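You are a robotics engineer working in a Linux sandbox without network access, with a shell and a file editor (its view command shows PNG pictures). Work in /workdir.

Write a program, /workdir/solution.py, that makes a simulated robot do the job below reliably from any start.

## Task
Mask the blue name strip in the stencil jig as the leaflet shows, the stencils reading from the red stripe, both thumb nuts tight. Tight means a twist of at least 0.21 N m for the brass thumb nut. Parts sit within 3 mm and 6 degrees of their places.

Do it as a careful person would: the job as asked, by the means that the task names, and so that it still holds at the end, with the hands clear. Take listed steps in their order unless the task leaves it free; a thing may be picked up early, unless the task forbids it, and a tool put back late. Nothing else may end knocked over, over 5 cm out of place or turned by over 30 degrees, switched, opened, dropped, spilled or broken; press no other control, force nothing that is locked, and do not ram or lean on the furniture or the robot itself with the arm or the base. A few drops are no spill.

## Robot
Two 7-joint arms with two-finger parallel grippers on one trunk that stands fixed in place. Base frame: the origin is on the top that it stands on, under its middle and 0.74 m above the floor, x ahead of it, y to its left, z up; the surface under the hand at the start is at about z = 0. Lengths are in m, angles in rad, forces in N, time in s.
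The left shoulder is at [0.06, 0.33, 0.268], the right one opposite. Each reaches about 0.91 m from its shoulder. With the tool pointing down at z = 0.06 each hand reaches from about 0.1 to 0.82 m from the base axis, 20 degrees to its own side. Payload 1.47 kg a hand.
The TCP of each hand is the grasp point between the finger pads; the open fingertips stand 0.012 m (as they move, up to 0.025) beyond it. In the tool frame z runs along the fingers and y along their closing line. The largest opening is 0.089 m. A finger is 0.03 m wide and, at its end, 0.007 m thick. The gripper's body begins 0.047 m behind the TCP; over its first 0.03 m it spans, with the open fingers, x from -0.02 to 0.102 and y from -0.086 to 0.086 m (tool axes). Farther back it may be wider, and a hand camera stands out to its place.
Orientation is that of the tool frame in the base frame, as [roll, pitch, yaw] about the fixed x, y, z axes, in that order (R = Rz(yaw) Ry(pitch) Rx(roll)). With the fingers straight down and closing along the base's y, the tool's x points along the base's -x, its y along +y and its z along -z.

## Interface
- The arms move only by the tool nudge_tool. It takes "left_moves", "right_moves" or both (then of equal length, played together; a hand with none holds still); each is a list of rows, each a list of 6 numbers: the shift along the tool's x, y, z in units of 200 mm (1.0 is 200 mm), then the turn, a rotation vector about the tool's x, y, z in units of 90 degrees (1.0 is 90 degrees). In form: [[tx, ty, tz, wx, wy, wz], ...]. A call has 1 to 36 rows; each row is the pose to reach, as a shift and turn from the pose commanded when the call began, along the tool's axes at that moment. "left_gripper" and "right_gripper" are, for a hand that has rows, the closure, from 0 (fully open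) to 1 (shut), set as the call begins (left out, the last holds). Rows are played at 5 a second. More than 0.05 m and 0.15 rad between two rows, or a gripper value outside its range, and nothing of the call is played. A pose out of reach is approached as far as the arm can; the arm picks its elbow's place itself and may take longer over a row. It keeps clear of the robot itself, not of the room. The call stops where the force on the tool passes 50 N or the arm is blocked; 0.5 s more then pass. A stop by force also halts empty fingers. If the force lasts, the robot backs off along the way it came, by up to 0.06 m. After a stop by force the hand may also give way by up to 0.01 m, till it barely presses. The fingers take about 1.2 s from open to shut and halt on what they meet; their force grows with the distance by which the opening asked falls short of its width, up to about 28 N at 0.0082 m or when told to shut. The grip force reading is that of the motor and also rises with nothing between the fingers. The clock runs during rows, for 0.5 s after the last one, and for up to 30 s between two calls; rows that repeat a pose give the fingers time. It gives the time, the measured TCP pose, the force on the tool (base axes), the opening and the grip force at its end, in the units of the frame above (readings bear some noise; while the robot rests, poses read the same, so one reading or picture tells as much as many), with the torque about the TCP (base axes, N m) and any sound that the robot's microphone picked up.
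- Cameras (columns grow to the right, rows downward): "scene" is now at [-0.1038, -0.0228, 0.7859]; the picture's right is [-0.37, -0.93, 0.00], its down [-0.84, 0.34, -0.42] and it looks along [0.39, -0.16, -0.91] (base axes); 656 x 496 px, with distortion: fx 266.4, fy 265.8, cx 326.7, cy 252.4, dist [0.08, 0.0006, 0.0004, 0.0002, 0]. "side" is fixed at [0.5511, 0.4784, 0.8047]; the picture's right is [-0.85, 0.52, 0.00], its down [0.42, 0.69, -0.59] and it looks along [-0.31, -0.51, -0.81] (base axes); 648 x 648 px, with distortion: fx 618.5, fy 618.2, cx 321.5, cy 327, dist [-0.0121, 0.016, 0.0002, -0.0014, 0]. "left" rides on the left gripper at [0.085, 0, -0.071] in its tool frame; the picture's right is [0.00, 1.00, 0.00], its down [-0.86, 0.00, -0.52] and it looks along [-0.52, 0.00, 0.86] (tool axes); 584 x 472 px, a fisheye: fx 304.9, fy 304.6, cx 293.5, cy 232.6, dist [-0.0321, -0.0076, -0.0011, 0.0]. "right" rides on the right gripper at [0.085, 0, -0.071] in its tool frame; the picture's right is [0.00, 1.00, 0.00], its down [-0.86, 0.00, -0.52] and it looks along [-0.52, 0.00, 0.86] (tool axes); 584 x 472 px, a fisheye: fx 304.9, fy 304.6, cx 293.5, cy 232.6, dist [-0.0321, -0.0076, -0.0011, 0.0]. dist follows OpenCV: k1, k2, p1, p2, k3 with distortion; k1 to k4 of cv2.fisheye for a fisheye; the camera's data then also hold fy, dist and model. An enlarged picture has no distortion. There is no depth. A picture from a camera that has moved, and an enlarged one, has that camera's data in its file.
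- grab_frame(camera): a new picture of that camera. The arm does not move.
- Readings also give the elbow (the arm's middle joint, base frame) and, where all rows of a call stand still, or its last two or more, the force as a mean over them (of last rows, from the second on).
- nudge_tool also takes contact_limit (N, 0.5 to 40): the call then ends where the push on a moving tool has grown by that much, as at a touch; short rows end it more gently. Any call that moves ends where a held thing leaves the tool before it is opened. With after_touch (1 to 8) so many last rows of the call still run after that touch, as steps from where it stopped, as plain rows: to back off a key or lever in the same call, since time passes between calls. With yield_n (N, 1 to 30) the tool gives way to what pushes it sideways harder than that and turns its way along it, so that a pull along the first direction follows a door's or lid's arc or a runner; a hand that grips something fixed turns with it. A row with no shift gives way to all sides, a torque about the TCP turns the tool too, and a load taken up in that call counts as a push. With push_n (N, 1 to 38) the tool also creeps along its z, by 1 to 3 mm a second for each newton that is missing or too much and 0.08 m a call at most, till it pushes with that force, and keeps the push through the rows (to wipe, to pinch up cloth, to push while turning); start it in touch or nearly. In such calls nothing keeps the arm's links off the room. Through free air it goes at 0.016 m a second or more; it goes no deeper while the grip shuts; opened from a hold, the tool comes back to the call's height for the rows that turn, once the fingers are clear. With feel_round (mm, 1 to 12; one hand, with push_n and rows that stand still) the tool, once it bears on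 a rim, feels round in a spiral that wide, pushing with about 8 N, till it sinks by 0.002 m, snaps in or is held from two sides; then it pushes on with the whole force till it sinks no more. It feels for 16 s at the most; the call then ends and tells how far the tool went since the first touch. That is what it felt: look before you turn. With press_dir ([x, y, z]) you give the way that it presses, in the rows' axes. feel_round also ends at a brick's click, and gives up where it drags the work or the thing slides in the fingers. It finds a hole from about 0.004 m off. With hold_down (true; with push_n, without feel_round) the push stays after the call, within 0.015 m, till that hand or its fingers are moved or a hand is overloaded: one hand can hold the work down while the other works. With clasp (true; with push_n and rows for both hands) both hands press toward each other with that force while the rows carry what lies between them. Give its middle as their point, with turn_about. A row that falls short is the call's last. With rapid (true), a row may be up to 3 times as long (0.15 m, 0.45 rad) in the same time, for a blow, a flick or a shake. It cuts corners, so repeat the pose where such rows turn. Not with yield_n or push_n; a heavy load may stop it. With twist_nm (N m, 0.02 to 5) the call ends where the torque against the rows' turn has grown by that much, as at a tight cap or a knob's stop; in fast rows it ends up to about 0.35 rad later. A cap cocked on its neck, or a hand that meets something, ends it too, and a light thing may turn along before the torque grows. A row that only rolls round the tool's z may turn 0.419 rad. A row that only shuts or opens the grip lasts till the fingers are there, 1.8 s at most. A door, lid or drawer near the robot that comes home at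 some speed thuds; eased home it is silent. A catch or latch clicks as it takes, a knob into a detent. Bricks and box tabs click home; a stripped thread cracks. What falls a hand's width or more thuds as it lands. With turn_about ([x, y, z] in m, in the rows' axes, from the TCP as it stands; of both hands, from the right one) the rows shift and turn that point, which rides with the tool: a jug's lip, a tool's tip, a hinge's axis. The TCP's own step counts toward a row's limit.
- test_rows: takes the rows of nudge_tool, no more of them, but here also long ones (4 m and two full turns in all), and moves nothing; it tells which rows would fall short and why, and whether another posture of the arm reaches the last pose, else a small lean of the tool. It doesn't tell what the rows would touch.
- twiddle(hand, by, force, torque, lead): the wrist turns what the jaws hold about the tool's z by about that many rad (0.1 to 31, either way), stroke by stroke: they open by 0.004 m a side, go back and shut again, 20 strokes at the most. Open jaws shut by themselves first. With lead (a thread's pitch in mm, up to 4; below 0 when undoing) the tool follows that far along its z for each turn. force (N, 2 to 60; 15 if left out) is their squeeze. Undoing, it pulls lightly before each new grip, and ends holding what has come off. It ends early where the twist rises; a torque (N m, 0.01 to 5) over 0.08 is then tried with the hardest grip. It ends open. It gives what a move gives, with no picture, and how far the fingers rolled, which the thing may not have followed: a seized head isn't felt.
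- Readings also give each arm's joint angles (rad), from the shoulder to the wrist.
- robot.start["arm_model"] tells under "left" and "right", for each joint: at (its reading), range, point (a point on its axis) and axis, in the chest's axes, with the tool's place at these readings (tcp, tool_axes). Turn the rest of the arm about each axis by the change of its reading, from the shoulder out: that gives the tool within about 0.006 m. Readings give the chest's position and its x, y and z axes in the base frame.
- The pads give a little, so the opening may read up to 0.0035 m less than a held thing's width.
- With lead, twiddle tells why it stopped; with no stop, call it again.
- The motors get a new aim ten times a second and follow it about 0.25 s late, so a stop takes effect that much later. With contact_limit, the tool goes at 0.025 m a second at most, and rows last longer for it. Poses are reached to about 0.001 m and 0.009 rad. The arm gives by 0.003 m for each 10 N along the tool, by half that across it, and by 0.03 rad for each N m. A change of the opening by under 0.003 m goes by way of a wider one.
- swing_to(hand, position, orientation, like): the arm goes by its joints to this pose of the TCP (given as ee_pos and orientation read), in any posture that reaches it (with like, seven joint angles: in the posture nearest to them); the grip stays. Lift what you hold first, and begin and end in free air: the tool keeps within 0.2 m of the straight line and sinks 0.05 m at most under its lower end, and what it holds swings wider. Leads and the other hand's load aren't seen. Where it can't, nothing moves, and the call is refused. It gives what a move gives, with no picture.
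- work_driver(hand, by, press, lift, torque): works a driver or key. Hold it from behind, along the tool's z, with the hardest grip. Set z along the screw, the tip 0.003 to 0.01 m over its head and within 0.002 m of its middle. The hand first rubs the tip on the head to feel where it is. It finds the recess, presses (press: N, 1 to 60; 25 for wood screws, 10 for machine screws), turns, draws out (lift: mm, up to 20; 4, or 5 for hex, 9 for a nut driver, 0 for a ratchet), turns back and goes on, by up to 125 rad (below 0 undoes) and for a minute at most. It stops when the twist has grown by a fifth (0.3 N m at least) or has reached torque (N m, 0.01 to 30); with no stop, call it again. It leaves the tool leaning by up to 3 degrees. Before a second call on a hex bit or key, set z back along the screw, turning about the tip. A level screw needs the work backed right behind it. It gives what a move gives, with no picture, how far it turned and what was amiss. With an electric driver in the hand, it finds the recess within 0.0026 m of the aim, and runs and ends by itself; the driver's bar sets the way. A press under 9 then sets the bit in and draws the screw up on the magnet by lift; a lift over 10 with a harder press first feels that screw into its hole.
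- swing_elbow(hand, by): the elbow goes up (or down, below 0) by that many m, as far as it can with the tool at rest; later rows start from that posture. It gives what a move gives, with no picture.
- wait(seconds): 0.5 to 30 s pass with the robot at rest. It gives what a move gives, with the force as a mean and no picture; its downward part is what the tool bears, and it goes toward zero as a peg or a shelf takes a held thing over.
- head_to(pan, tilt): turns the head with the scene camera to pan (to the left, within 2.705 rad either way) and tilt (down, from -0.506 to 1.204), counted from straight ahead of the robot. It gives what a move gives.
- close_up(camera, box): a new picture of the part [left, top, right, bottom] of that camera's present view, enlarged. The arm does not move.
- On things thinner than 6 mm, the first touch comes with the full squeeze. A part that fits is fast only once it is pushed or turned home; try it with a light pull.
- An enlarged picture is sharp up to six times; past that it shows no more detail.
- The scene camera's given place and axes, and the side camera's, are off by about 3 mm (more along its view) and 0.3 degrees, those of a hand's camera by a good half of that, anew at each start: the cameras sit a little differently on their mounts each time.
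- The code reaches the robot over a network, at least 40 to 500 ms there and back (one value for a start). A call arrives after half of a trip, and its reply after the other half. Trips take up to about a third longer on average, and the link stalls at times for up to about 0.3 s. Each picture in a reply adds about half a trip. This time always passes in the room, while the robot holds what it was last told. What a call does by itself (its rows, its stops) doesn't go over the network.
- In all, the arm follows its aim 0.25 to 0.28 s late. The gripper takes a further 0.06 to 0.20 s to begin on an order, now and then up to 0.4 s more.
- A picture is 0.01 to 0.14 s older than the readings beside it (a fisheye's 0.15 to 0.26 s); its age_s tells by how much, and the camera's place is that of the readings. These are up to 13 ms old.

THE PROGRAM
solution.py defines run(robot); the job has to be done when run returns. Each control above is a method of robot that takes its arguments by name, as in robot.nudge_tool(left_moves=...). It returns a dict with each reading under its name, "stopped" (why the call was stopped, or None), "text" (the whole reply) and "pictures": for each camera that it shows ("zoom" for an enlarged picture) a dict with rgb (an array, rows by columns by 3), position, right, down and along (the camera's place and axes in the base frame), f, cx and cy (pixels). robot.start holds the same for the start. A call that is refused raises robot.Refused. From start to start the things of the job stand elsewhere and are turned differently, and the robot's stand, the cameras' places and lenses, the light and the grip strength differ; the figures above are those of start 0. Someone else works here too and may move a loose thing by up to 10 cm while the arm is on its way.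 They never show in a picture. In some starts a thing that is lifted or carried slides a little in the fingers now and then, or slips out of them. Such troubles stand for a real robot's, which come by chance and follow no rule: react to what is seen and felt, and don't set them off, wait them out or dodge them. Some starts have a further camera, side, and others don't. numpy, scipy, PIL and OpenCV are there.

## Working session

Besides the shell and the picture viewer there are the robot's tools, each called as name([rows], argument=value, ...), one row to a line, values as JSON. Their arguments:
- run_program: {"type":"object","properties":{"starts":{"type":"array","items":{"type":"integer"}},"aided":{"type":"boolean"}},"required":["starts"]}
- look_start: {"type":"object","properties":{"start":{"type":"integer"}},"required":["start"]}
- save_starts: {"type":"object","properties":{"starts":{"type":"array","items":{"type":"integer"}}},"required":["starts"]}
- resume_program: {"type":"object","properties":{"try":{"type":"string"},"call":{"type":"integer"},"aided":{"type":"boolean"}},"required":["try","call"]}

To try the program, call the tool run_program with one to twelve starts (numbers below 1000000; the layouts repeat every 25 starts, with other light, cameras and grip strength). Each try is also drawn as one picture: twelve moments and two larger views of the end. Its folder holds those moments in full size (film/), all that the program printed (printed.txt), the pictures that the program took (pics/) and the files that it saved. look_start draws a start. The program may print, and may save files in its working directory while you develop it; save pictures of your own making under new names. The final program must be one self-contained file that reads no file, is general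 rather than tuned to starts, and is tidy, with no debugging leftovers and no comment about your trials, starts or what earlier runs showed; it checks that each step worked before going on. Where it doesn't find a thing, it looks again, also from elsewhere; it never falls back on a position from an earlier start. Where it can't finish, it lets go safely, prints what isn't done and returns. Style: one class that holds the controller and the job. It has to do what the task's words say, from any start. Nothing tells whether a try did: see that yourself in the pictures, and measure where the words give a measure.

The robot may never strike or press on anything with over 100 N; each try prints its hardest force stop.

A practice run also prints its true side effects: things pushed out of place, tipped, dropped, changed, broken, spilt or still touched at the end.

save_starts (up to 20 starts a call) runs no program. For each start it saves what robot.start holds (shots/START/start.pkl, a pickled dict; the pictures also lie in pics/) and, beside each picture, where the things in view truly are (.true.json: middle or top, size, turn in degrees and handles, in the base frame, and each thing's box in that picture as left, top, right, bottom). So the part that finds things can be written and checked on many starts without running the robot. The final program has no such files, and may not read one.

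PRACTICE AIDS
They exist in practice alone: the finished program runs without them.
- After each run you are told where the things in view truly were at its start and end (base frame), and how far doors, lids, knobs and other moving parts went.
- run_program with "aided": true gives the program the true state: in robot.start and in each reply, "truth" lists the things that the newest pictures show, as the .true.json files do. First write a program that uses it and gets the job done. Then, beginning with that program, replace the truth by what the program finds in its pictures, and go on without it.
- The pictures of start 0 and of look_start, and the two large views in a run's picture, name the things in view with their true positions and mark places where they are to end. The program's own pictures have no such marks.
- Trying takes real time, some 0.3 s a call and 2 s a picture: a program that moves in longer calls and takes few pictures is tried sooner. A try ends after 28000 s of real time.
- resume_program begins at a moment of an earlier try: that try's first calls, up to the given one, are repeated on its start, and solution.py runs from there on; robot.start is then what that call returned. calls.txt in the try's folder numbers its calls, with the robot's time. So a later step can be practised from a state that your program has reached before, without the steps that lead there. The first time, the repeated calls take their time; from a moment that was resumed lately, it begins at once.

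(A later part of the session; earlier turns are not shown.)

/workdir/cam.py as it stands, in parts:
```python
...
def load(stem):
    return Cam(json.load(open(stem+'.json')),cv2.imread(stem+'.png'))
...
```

run_program(starts=[219,220,221,222,223,224,225,226,227,228,229,230], aided=false)

```text
start 219: the program ran to its end; ended at 849 s after 315 calls; force stops 0; side effects: none; picture: runs/049_start219/film.png
truly, at the start (base frame, m): blue name strip middle [0.252, -0.11, 0.019], turned -90.0 degrees; arrow stencil middle [0.516, 0.196, 0.019], turned -170.0 degrees; one stencil middle [0.186, 0.19, 0.015], turned 116.0 degrees; zero stencil middle [0.278, 0.278, 0.015], turned 55.0 degrees; zero stencil middle [0.485, 0.114, 0.019], turned -114.0 degrees; letter stencil middle [0.47, 0.032, 0.019], turned 4.0 degrees; star stencil middle [0.415, 0.25, 0.015], turned 14.0 degrees; black clamp frame middle [0.392, -0.425, 0.022], turned 0.0 degrees; brass thumb nut middle [0.238, -0.27, 0.018], turned 98.0 degrees; brass thumb nut middle [0.508, -0.202, 0.018], turned 80.0 degrees; stencil leaflet middle [0.636, -0.11, 0.142], turned -90.0 degrees; stencil jig middle [0.372, -0.11, 0.036], turned -90.0 degrees; stencil work board middle [0.472, -0.11, 0.009], turned -90.0 degrees
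truly, at the end (base frame, m): blue name strip middle [0.372, -0.11, 0.031], turned -90.0 degrees; arrow stencil middle [0.372, -0.01, 0.033], turned -90.0 degrees; one stencil middle [0.372, -0.05, 0.033], turned -90.0 degrees; zero stencil middle [0.372, -0.13, 0.033], turned -90.0 degrees; zero stencil middle [0.373, -0.09, 0.033], turned 90.0 degrees; letter stencil middle [0.372, -0.17, 0.033], turned -90.0 degrees; star stencil middle [0.372, -0.21, 0.033], turned -90.0 degrees; black clamp frame middle [0.372, -0.111, 0.048], turned 90.0 degrees; brass thumb nut middle [0.372, -0.256, 0.062], turned -128.0 degrees; brass thumb nut middle [0.372, 0.036, 0.062], turned 89.0 degrees

start 220: the program ran to its end; ended at 910 s after 366 calls; force stops 0; side effects: none; picture: runs/049_start220/film.png
truly, at the start (base frame, m): blue name strip middle [0.178, -0.093, 0.019], turned 98.0 degrees; arrow stencil middle [0.418, 0.286, 0.01], turned 28.0 degrees; one stencil middle [0.271, 0.071, 0.019], turned 3.0 degrees; zero stencil middle [0.134, 0.155, 0.014], turned 25.0 degrees; zero stencil middle [0.361, 0.072, 0.019], turned 34.0 degrees; letter stencil middle [0.482, 0.119, 0.019], turned 49.0 degrees; star stencil middle [0.353, 0.174, 0.019], turned -144.0 degrees; black clamp frame middle [0.224, -0.478, 0.022], turned -172.0 degrees; brass thumb nut middle [0.328, -0.366, 0.018], turned -16.0 degrees; brass thumb nut middle [0.424, -0.29, 0.018], turned 47.0 degrees; stencil leaflet middle [0.586, -0.16, 0.142], turned -90.0 degrees; stencil work board middle [0.422, -0.16, 0.009], turned -90.0 degrees; stencil jig middle [0.322, -0.16, 0.036], turned -90.0 degrees
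truly, at the end (base frame, m): blue name strip middle [0.322, -0.16, 0.031], turned 90.0 degrees; arrow stencil middle [0.323, -0.059, 0.033], turned -90.0 degrees; one stencil middle [0.323, -0.099, 0.033], turned -90.0 degrees; zero stencil middle [0.323, -0.18, 0.033], turned 89.0 degrees; zero stencil middle [0.323, -0.139, 0.033], turned 90.0 degrees; letter stencil middle [0.322, -0.22, 0.033], turned -90.0 degrees; star stencil middle [0.321, -0.26, 0.033], turned -90.0 degrees; black clamp frame middle [0.323, -0.159, 0.048], turned -90.0 degrees; brass thumb nut middle [0.322, -0.306, 0.062], turned 53.0 degrees; brass thumb nut middle [0.323, -0.014, 0.062], turned 23.0 degrees

start 221: the program ran to its end; ended at 1029 s after 386 calls; force stops 0; side effects: none; picture: runs/049_start221/film.png
truly, at the start (base frame, m): blue name strip middle [0.197, -0.071, 0.016], turned -89.0 degrees; arrow stencil middle [0.486, -0.175, 0.019], turned 151.0 degrees; one stencil middle [0.333, 0.256, 0.019], turned -93.0 degrees; zero stencil middle [0.184, 0.27, 0.01], turned -46.0 degrees; zero stencil middle [0.073, 0.142, 0.01], turned -156.0 degrees; letter stencil middle [0.126, 0.015, 0.01], turned 78.0 degrees; star stencil middle [0.432, 0.175, 0.019], turned -24.0 degrees; black clamp frame middle [0.372, -0.455, 0.017], turned -46.0 degrees; brass thumb nut middle [0.162, -0.315, 0.009], turned -160.0 degrees; brass thumb nut middle [0.495, -0.056, 0.018], turned -42.0 degrees; stencil jig middle [0.372, -0.11, 0.036], turned -90.0 degrees; stencil work board middle [0.472, -0.11, 0.009], turned -90.0 degrees; stencil leaflet middle [0.636, -0.11, 0.142], turned -90.0 degrees
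truly, at the end (base frame, m): blue name strip middle [0.371, -0.109, 0.031], turned -90.0 degrees; arrow stencil middle [0.37, -0.009, 0.033], turned -90.0 degrees; one stencil middle [0.37, -0.049, 0.033], turned -90.0 degrees; zero stencil middle [0.371, -0.129, 0.033], turned 90.0 degrees; zero stencil middle [0.371, -0.089, 0.033], turned -90.0 degrees; letter stencil middle [0.371, -0.169, 0.033], turned -90.0 degrees; star stencil middle [0.372, -0.21, 0.033], turned -90.0 degrees; black clamp frame middle [0.371, -0.108, 0.048], turned 90.0 degrees; brass thumb nut middle [0.372, -0.255, 0.062], turned 130.0 degrees; brass thumb nut middle [0.371, 0.037, 0.062], turned -36.0 degrees

start 222: the program ran to its end; ended at 756 s after 287 calls; force stops 0; side effects: none; picture: runs/049_start222/film.png
truly, at the start (base frame, m): blue name strip middle [0.229, -0.024, 0.019], turned -88.0 degrees; arrow stencil middle [0.206, 0.219, 0.015], turned -88.0 degrees; one stencil middle [0.216, 0.332, 0.015], turned -59.0 degrees; zero stencil middle [0.21, 0.151, 0.015], turned 92.0 degrees; zero stencil middle [0.434, 0.329, 0.019], turned 12.0 degrees; letter stencil middle [0.348, 0.341, 0.019], turned 156.0 degrees; star stencil middle [0.383, 0.43, 0.01], turned -103.0 degrees; black clamp frame middle [0.331, -0.322, 0.02], turned 179.0 degrees; brass thumb nut middle [0.137, -0.01, 0.009], turned 113.0 degrees; brass thumb nut middle [0.477, -0.177, 0.018], turned -116.0 degrees; stencil jig middle [0.372, -0.01, 0.036], turned -90.0 degrees; stencil work board middle [0.472, -0.01, 0.009], turned -90.0 degrees; stencil leaflet middle [0.636, -0.01, 0.142], turned -90.0 degrees
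truly, at the end (base frame, m): blue name strip middle [0.371, -0.009, 0.031], turned -90.0 degrees; arrow stencil middle [0.372, 0.09, 0.033], turned -90.0 degrees; one stencil middle [0.372, 0.051, 0.033], turned -90.0 degrees; zero stencil middle [0.371, 0.01, 0.033], turned 90.0 degrees; zero stencil middle [0.372, -0.03, 0.033], turned -90.0 degrees; letter stencil middle [0.371, -0.069, 0.033], turned -90.0 degrees; star stencil middle [0.371, -0.11, 0.033], turned -90.0 degrees; black clamp frame middle [0.372, -0.01, 0.048], turned -90.0 degrees; brass thumb nut middle [0.372, -0.156, 0.062], turned 84.0 degrees; brass thumb nut middle [0.372, 0.136, 0.062], turned -126.0 degrees

start 223: the program ran to its end; ended at 1100 s after 544 calls; force stops 0; side effects: none; picture: runs/049_start223/film.png
truly, at the start (base frame, m): blue name strip middle [0.234, -0.01, 0.019], turned -114.0 degrees; arrow stencil middle [0.181, 0.213, 0.015], turned 60.0 degrees; one stencil middle [0.397, 0.299, 0.019], turned -170.0 degrees; zero stencil middle [0.391, 0.415, 0.01], turned -99.0 degrees; zero stencil middle [0.215, 0.302, 0.015], turned 90.0 degrees; letter stencil middle [0.488, 0.203, 0.019], turned -173.0 degrees; star stencil middle [0.475, 0.099, 0.019], turned 144.0 degrees; black clamp frame middle [0.313, -0.331, 0.02], turned 174.0 degrees; brass thumb nut middle [0.33, -0.231, 0.018], turned -68.0 degrees; brass thumb nut middle [0.122, -0.11, 0.009], turned 2.0 degrees; stencil jig middle [0.372, -0.01, 0.036], turned -90.0 degrees; stencil work board middle [0.472, -0.01, 0.009], turned -90.0 degrees; stencil leaflet middle [0.636, -0.01, 0.142], turned -90.0 degrees
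truly, at the end (base frame, m): blue name strip middle [0.371, -0.01, 0.031], turned -90.0 degrees; arrow stencil middle [0.371, 0.091, 0.033], turned -90.0 degrees; one stencil middle [0.371, 0.051, 0.033], turned -90.0 degrees; zero stencil middle [0.371, 0.01, 0.033], turned 90.0 degrees; zero stencil middle [0.371, -0.03, 0.033], turned 89.0 degrees; letter stencil middle [0.371, -0.07, 0.033], turned -90.0 degrees; star stencil middle [0.37, -0.11, 0.033], turned -90.0 degrees; black clamp frame middle [0.371, -0.01, 0.048], turned -90.0 degrees; brass thumb nut middle [0.371, -0.155, 0.062], turned -99.0 degrees; brass thumb nut middle [0.372, 0.137, 0.062], turned 37.0 degrees

start 224: the program ran to its end; ended at 991 s after 340 calls; force stops 0; side effects: none; picture: runs/049_start224/film.png
truly, at the start (base frame, m): blue name strip middle [0.202, -0.16, 0.019], turned -90.0 degrees; arrow stencil middle [0.201, 0.082, 0.019], turned -142.0 degrees; one stencil middle [0.093, -0.037, 0.01], turned 171.0 degrees; zero stencil middle [0.406, 0.072, 0.019], turned -61.0 degrees; zero stencil middle [0.178, 0.211, 0.015], turned -102.0 degrees; letter stencil middle [0.343, 0.279, 0.01], turned -159.0 degrees; star stencil middle [0.047, 0.178, 0.01], turned 137.0 degrees; black clamp frame middle [0.269, -0.463, 0.02], turned 14.0 degrees; brass thumb nut middle [0.053, -0.189, 0.009], turned -89.0 degrees; brass thumb nut middle [0.114, -0.23, 0.009], turned 175.0 degrees; stencil jig middle [0.322, -0.16, 0.036], turned -90.0 degrees; stencil leaflet middle [0.586, -0.16, 0.142], turned -90.0 degrees; stencil work board middle [0.422, -0.16, 0.009], turned -90.0 degrees
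truly, at the end (base frame, m): blue name strip middle [0.322, -0.159, 0.031], turned -90.0 degrees; arrow stencil middle [0.323, -0.059, 0.033], turned -90.0 degrees; one stencil middle [0.321, -0.099, 0.033], turned -90.0 degrees; zero stencil middle [0.322, -0.139, 0.033], turned -90.0 degrees; zero stencil middle [0.322, -0.179, 0.033], turned 90.0 degrees; letter stencil middle [0.322, -0.219, 0.033], turned -90.0 degrees; star stencil middle [0.322, -0.26, 0.033], turned -90.0 degrees; black clamp frame middle [0.322, -0.159, 0.048], turned 90.0 degrees; brass thumb nut middle [0.322, -0.013, 0.062], turned -5.0 degrees; brass thumb nut middle [0.322, -0.305, 0.062], turned 23.0 degrees

start 225: the program ran to its end; ended at 977 s after 369 calls; force stops 0; side effects: none; picture: runs/049_start225/film.png
truly, at the start (base frame, m): blue name strip middle [0.202, -0.16, 0.019], turned -90.0 degrees; arrow stencil middle [0.319, 0.231, 0.015], turned -176.0 degrees; one stencil middle [0.434, 0.219, 0.015], turned 106.0 degrees; zero stencil middle [0.405, 0.108, 0.019], turned 36.0 degrees; zero stencil middle [0.182, 0.087, 0.019], turned -117.0 degrees; letter stencil middle [0.108, 0.22, 0.01], turned 41.0 degrees; star stencil middle [0.423, -0.128, 0.019], turned -71.0 degrees; black clamp frame middle [0.262, -0.531, 0.019], turned -168.0 degrees; brass thumb nut middle [0.319, -0.36, 0.018], turned 97.0 degrees; brass thumb nut middle [0.076, -0.158, 0.009], turned -121.0 degrees; stencil jig middle [0.322, -0.16, 0.036], turned -90.0 degrees; stencil work board middle [0.422, -0.16, 0.009], turned -90.0 degrees; stencil leaflet middle [0.586, -0.16, 0.142], turned -90.0 degrees
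truly, at the end (base frame, m): blue name strip middle [0.322, -0.159, 0.031], turned -90.0 degrees; arrow stencil middle [0.322, -0.059, 0.033], turned -90.0 degrees; one stencil middle [0.322, -0.1, 0.033], turned -90.0 degrees; zero stencil middle [0.322, -0.139, 0.033], turned 90.0 degrees; zero stencil middle [0.322, -0.18, 0.033], turned -90.0 degrees; letter stencil middle [0.322, -0.219, 0.033], turned -90.0 degrees; star stencil middle [0.322, -0.26, 0.033], turned -90.0 degrees; black clamp frame middle [0.322, -0.159, 0.048], turned -90.0 degrees; brass thumb nut middle [0.322, -0.306, 0.062], turned -7.0 degrees; brass thumb nut middle [0.322, -0.014, 0.062], turned -155.0 degrees

start 226: the program ran to its end; ended at 905 s after 370 calls; force stops 0; side effects: none; picture: runs/049_start226/film.png
truly, at the start (base frame, m): blue name strip middle [0.219, -0.001, 0.019], turned -109.0 degrees; arrow stencil middle [0.315, 0.374, 0.015], turned 62.0 degrees; one stencil middle [0.2, 0.212, 0.015], turned 111.0 degrees; zero stencil middle [0.19, 0.306, 0.015], turned -77.0 degrees; zero stencil middle [0.288, 0.219, 0.019], turned 104.0 degrees; letter stencil middle [0.483, 0.256, 0.019], turned 110.0 degrees; star stencil middle [0.463, 0.345, 0.019], turned 152.0 degrees; black clamp frame middle [0.389, -0.38, 0.021], turned -174.0 degrees; brass thumb nut middle [0.425, -0.271, 0.018], turned 125.0 degrees; brass thumb nut middle [0.267, -0.192, 0.018], turned -4.0 degrees; stencil jig middle [0.372, -0.01, 0.036], turned -90.0 degrees; stencil work board middle [0.472, -0.01, 0.009], turned -90.0 degrees; stencil leaflet middle [0.636, -0.01, 0.142], turned -90.0 degrees
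truly, at the end (base frame, m): blue name strip middle [0.372, -0.01, 0.031], turned -90.0 degrees; arrow stencil middle [0.371, 0.09, 0.033], turned -90.0 degrees; one stencil middle [0.372, 0.05, 0.033], turned -90.0 degrees; zero stencil middle [0.372, -0.03, 0.033], turned -90.0 degrees; zero stencil middle [0.372, 0.009, 0.033], turned 90.0 degrees; letter stencil middle [0.372, -0.07, 0.033], turned -90.0 degrees; star stencil middle [0.372, -0.109, 0.033], turned -90.0 degrees; black clamp frame middle [0.373, -0.011, 0.048], turned -90.0 degrees; brass thumb nut middle [0.372, 0.136, 0.062], turned 117.0 degrees; brass thumb nut middle [0.372, -0.156, 0.062], turned -36.0 degrees

start 227: the program ran to its end; ended at 1133 s after 559 calls; force stops 0; side effects: none; picture: runs/049_start227/film.png
truly, at the start (base frame, m): blue name strip middle [0.124, -0.079, 0.01], turned -88.0 degrees; arrow stencil middle [0.481, -0.168, 0.019], turned -67.0 degrees; one stencil middle [0.195, 0.209, 0.015], turned 12.0 degrees; zero stencil middle [0.487, 0.084, 0.019], turned 122.0 degrees; zero stencil middle [0.476, 0.275, 0.015], turned 118.0 degrees; letter stencil middle [0.104, 0.1, 0.01], turned -15.0 degrees; star stencil middle [0.37, 0.275, 0.015], turned -58.0 degrees; black clamp frame middle [0.393, -0.52, 0.015], turned 144.0 degrees; brass thumb nut middle [0.467, -0.306, 0.018], turned -111.0 degrees; brass thumb nut middle [0.153, -0.249, 0.009], turned -176.0 degrees; stencil jig middle [0.372, -0.11, 0.036], turned -90.0 degrees; stencil work board middle [0.472, -0.11, 0.009], turned -90.0 degrees; stencil leaflet middle [0.636, -0.11, 0.142], turned -90.0 degrees
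truly, at the end (base frame, m): blue name strip middle [0.371, -0.11, 0.031], turned 90.0 degrees; arrow stencil middle [0.371, -0.01, 0.033], turned -90.0 degrees; one stencil middle [0.371, -0.049, 0.033], turned -90.0 degrees; zero stencil middle [0.37, -0.09, 0.033], turned 90.0 degrees; zero stencil middle [0.371, -0.129, 0.033], turned -90.0 degrees; letter stencil middle [0.371, -0.169, 0.033], turned -90.0 degrees; star stencil middle [0.37, -0.209, 0.033], turned -90.0 degrees; black clamp frame middle [0.371, -0.109, 0.048], turned -90.0 degrees; brass thumb nut middle [0.372, 0.036, 0.062], turned -126.0 degrees; brass thumb nut middle [0.372, -0.256, 0.062], turned 84.0 degrees

start 228: the program ran to its end; ended at 933 s after 399 calls; force stops 0; side effects: none; picture: runs/049_start228/film.png
truly, at the start (base frame, m): blue name strip middle [0.252, -0.01, 0.019], turned -90.0 degrees; arrow stencil middle [0.478, 0.327, 0.019], turned 48.0 degrees; one stencil middle [0.528, 0.248, 0.019], turned -39.0 degrees; zero stencil middle [0.092, 0.161, 0.01], turned 7.0 degrees; zero stencil middle [0.127, 0.011, 0.01], turned 78.0 degrees; letter stencil middle [0.34, 0.35, 0.015], turned 160.0 degrees; star stencil middle [0.247, 0.251, 0.019], turned -5.0 degrees; black clamp frame middle [0.401, -0.412, 0.013], turned -77.0 degrees; brass thumb nut middle [0.166, -0.138, 0.009], turned -154.0 degrees; brass thumb nut middle [0.17, -0.238, 0.009], turned 158.0 degrees; stencil leaflet middle [0.636, -0.01, 0.142], turned -90.0 degrees; stencil work board middle [0.472, -0.01, 0.009], turned -90.0 degrees; stencil jig middle [0.372, -0.01, 0.036], turned -90.0 degrees
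truly, at the end (base frame, m): blue name strip middle [0.372, -0.01, 0.031], turned -90.0 degrees; arrow stencil middle [0.371, 0.09, 0.033], turned -90.0 degrees; one stencil middle [0.372, 0.051, 0.033], turned -90.0 degrees; zero stencil middle [0.372, 0.011, 0.033], turned 90.0 degrees; zero stencil middle [0.372, -0.029, 0.033], turned 90.0 degrees; letter stencil middle [0.372, -0.069, 0.033], turned -90.0 degrees; star stencil middle [0.372, -0.109, 0.033], turned -90.0 degrees; black clamp frame middle [0.372, -0.009, 0.048], turned 90.0 degrees; brass thumb nut middle [0.372, 0.137, 0.062], turned -157.0 degrees; brass thumb nut middle [0.372, -0.155, 0.062], turned 23.0 degrees

start 229: the program ran to its end; ended at 1023 s after 366 calls; force stops 0; side effects: none; picture: runs/049_start229/film.png
truly, at the start (base frame, m): blue name strip middle [0.111, -0.627, 0.016], turned 178.0 degrees; arrow stencil middle [0.025, -0.449, 0.01], turned -39.0 degrees; one stencil middle [0.178, -0.218, 0.019], turned -179.0 degrees; zero stencil middle [0.206, -0.522, 0.019], turned -176.0 degrees; zero stencil middle [0.215, -0.377, 0.019], turned -80.0 degrees; letter stencil middle [0.11, -0.476, 0.01], turned 137.0 degrees; star stencil middle [0.362, -0.266, 0.019], turned 21.0 degrees; black clamp frame middle [0.341, -0.901, 0.022], turned -179.0 degrees; brass thumb nut middle [0.417, -0.565, 0.018], turned -156.0 degrees; brass thumb nut middle [0.191, -0.795, 0.018], turned 175.0 degrees
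truly, at the end (base frame, m): blue name strip middle [0.321, -0.56, 0.031], turned 90.0 degrees; arrow stencil middle [0.321, -0.46, 0.033], turned -90.0 degrees; one stencil middle [0.321, -0.5, 0.033], turned -90.0 degrees; zero stencil middle [0.321, -0.54, 0.033], turned 90.0 degrees; zero stencil middle [0.321, -0.58, 0.033], turned 90.0 degrees; letter stencil middle [0.321, -0.62, 0.033], turned -90.0 degrees; star stencil middle [0.321, -0.659, 0.033], turned -90.0 degrees; black clamp frame middle [0.321, -0.559, 0.048], turned -90.0 degrees; brass thumb nut middle [0.322, -0.413, 0.062], turned 174.0 degrees; brass thumb nut middle [0.322, -0.705, 0.062], turned -126.0 degrees

start 230: the program ran to its end; ended at 812 s after 317 calls; force stops 0; side effects: none; picture: runs/049_start230/film.png
truly, at the start (base frame, m): blue name strip middle [0.193, -0.182, 0.017], turned 106.0 degrees; arrow stencil middle [0.507, 0.249, 0.019], turned -60.0 degrees; one stencil middle [0.209, 0.068, 0.015], turned -79.0 degrees; zero stencil middle [0.306, 0.222, 0.019], turned -122.0 degrees; zero stencil middle [0.49, 0.009, 0.019], turned 155.0 degrees; letter stencil middle [0.402, 0.172, 0.019], turned 61.0 degrees; star stencil middle [0.183, 0.23, 0.015], turned 109.0 degrees; black clamp frame middle [0.392, -0.425, 0.022], turned 0.0 degrees; brass thumb nut middle [0.475, -0.302, 0.018], turned -158.0 degrees; brass thumb nut middle [0.446, -0.515, 0.009], turned 42.0 degrees; stencil jig middle [0.372, -0.11, 0.036], turned -90.0 degrees; stencil leaflet middle [0.636, -0.11, 0.142], turned -90.0 degrees; stencil work board middle [0.472, -0.11, 0.009], turned -90.0 degrees
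truly, at the end (base frame, m): blue name strip middle [0.371, -0.11, 0.031], turned -90.0 degrees; arrow stencil middle [0.372, -0.01, 0.033], turned -90.0 degrees; one stencil middle [0.372, -0.05, 0.033], turned -90.0 degrees; zero stencil middle [0.372, -0.089, 0.033], turned -90.0 degrees; zero stencil middle [0.371, -0.129, 0.033], turned 90.0 degrees; letter stencil middle [0.371, -0.17, 0.033], turned -91.0 degrees; star stencil middle [0.371, -0.21, 0.033], turned -91.0 degrees; black clamp frame middle [0.371, -0.11, 0.048], turned 90.0 degrees; brass thumb nut middle [0.372, -0.256, 0.062], turned 176.0 degrees; brass thumb nut middle [0.372, 0.036, 0.062], turned 117.0 degrees
```

```bash
cd /workdir && python - <<'E'
import json,glob,os,numpy as np,cv2
from PIL import Image
tiles=[]
for s in sorted(map(int,os.listdir('shots'))):
    best=None
    for cam in ('left','right','scene','side'):
        f=f'shots/{s}/pics/000_{cam}.true.json'
        if not os.path.exists(f): continue
        T=json.load(open(f)); T=T if isinstance(T,list) else T.get('things',T)
        for t in T:
            if 'leaflet' in t['name']:
                b=t['box']; a=(b[2]-b[0])*(b[3]-b[1])
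                if cam!='side' and (best is None or a>best[0]): best=(a,cam,b)
    if best:
        im=Image.open(f'shots/{s}/pics/000_{best[1]}.png').convert('RGB').crop([int(v) for v in best[2]])
        im=np.array(im.resize((300,200),Image.LANCZOS)); cv2.putText(im,f'{s} {best[1]}',(3,15),0,0.5,(255,0,0),1); tiles.append(im)
print(len(tiles))
tiles+= [np.zeros_like(tiles[0])]*(-len(tiles)%6)
Image.fromarray(np.vstack([np.hstack(tiles[i:i+6]) for i in range(0,len(tiles),6)])).save('leaflets_all.png')
E
```

```text
42
```

```bash
cd /workdir && md5sum solution.py && cp solution.py final_049.py && wc -c runs/049_start*/printed.txt && ls -la leaflets_all.png
```

```text
c94e15f50b105e913e1b9674577b00b1  solution.py
0 runs/049_start219/printed.txt
0 runs/049_start220/printed.txt
0 runs/049_start221/printed.txt
0 runs/049_start222/printed.txt
0 runs/049_start223/printed.txt
0 runs/049_start224/printed.txt
0 runs/049_start225/printed.txt
0 runs/049_start226/printed.txt
0 runs/049_start227/printed.txt
0 runs/049_start228/printed.txt
0 runs/049_start229/printed.txt
0 runs/049_start230/printed.txt
0 total
-rw-r--r-- 1 agent agent 3298187 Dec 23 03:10 leaflets_all.png
```

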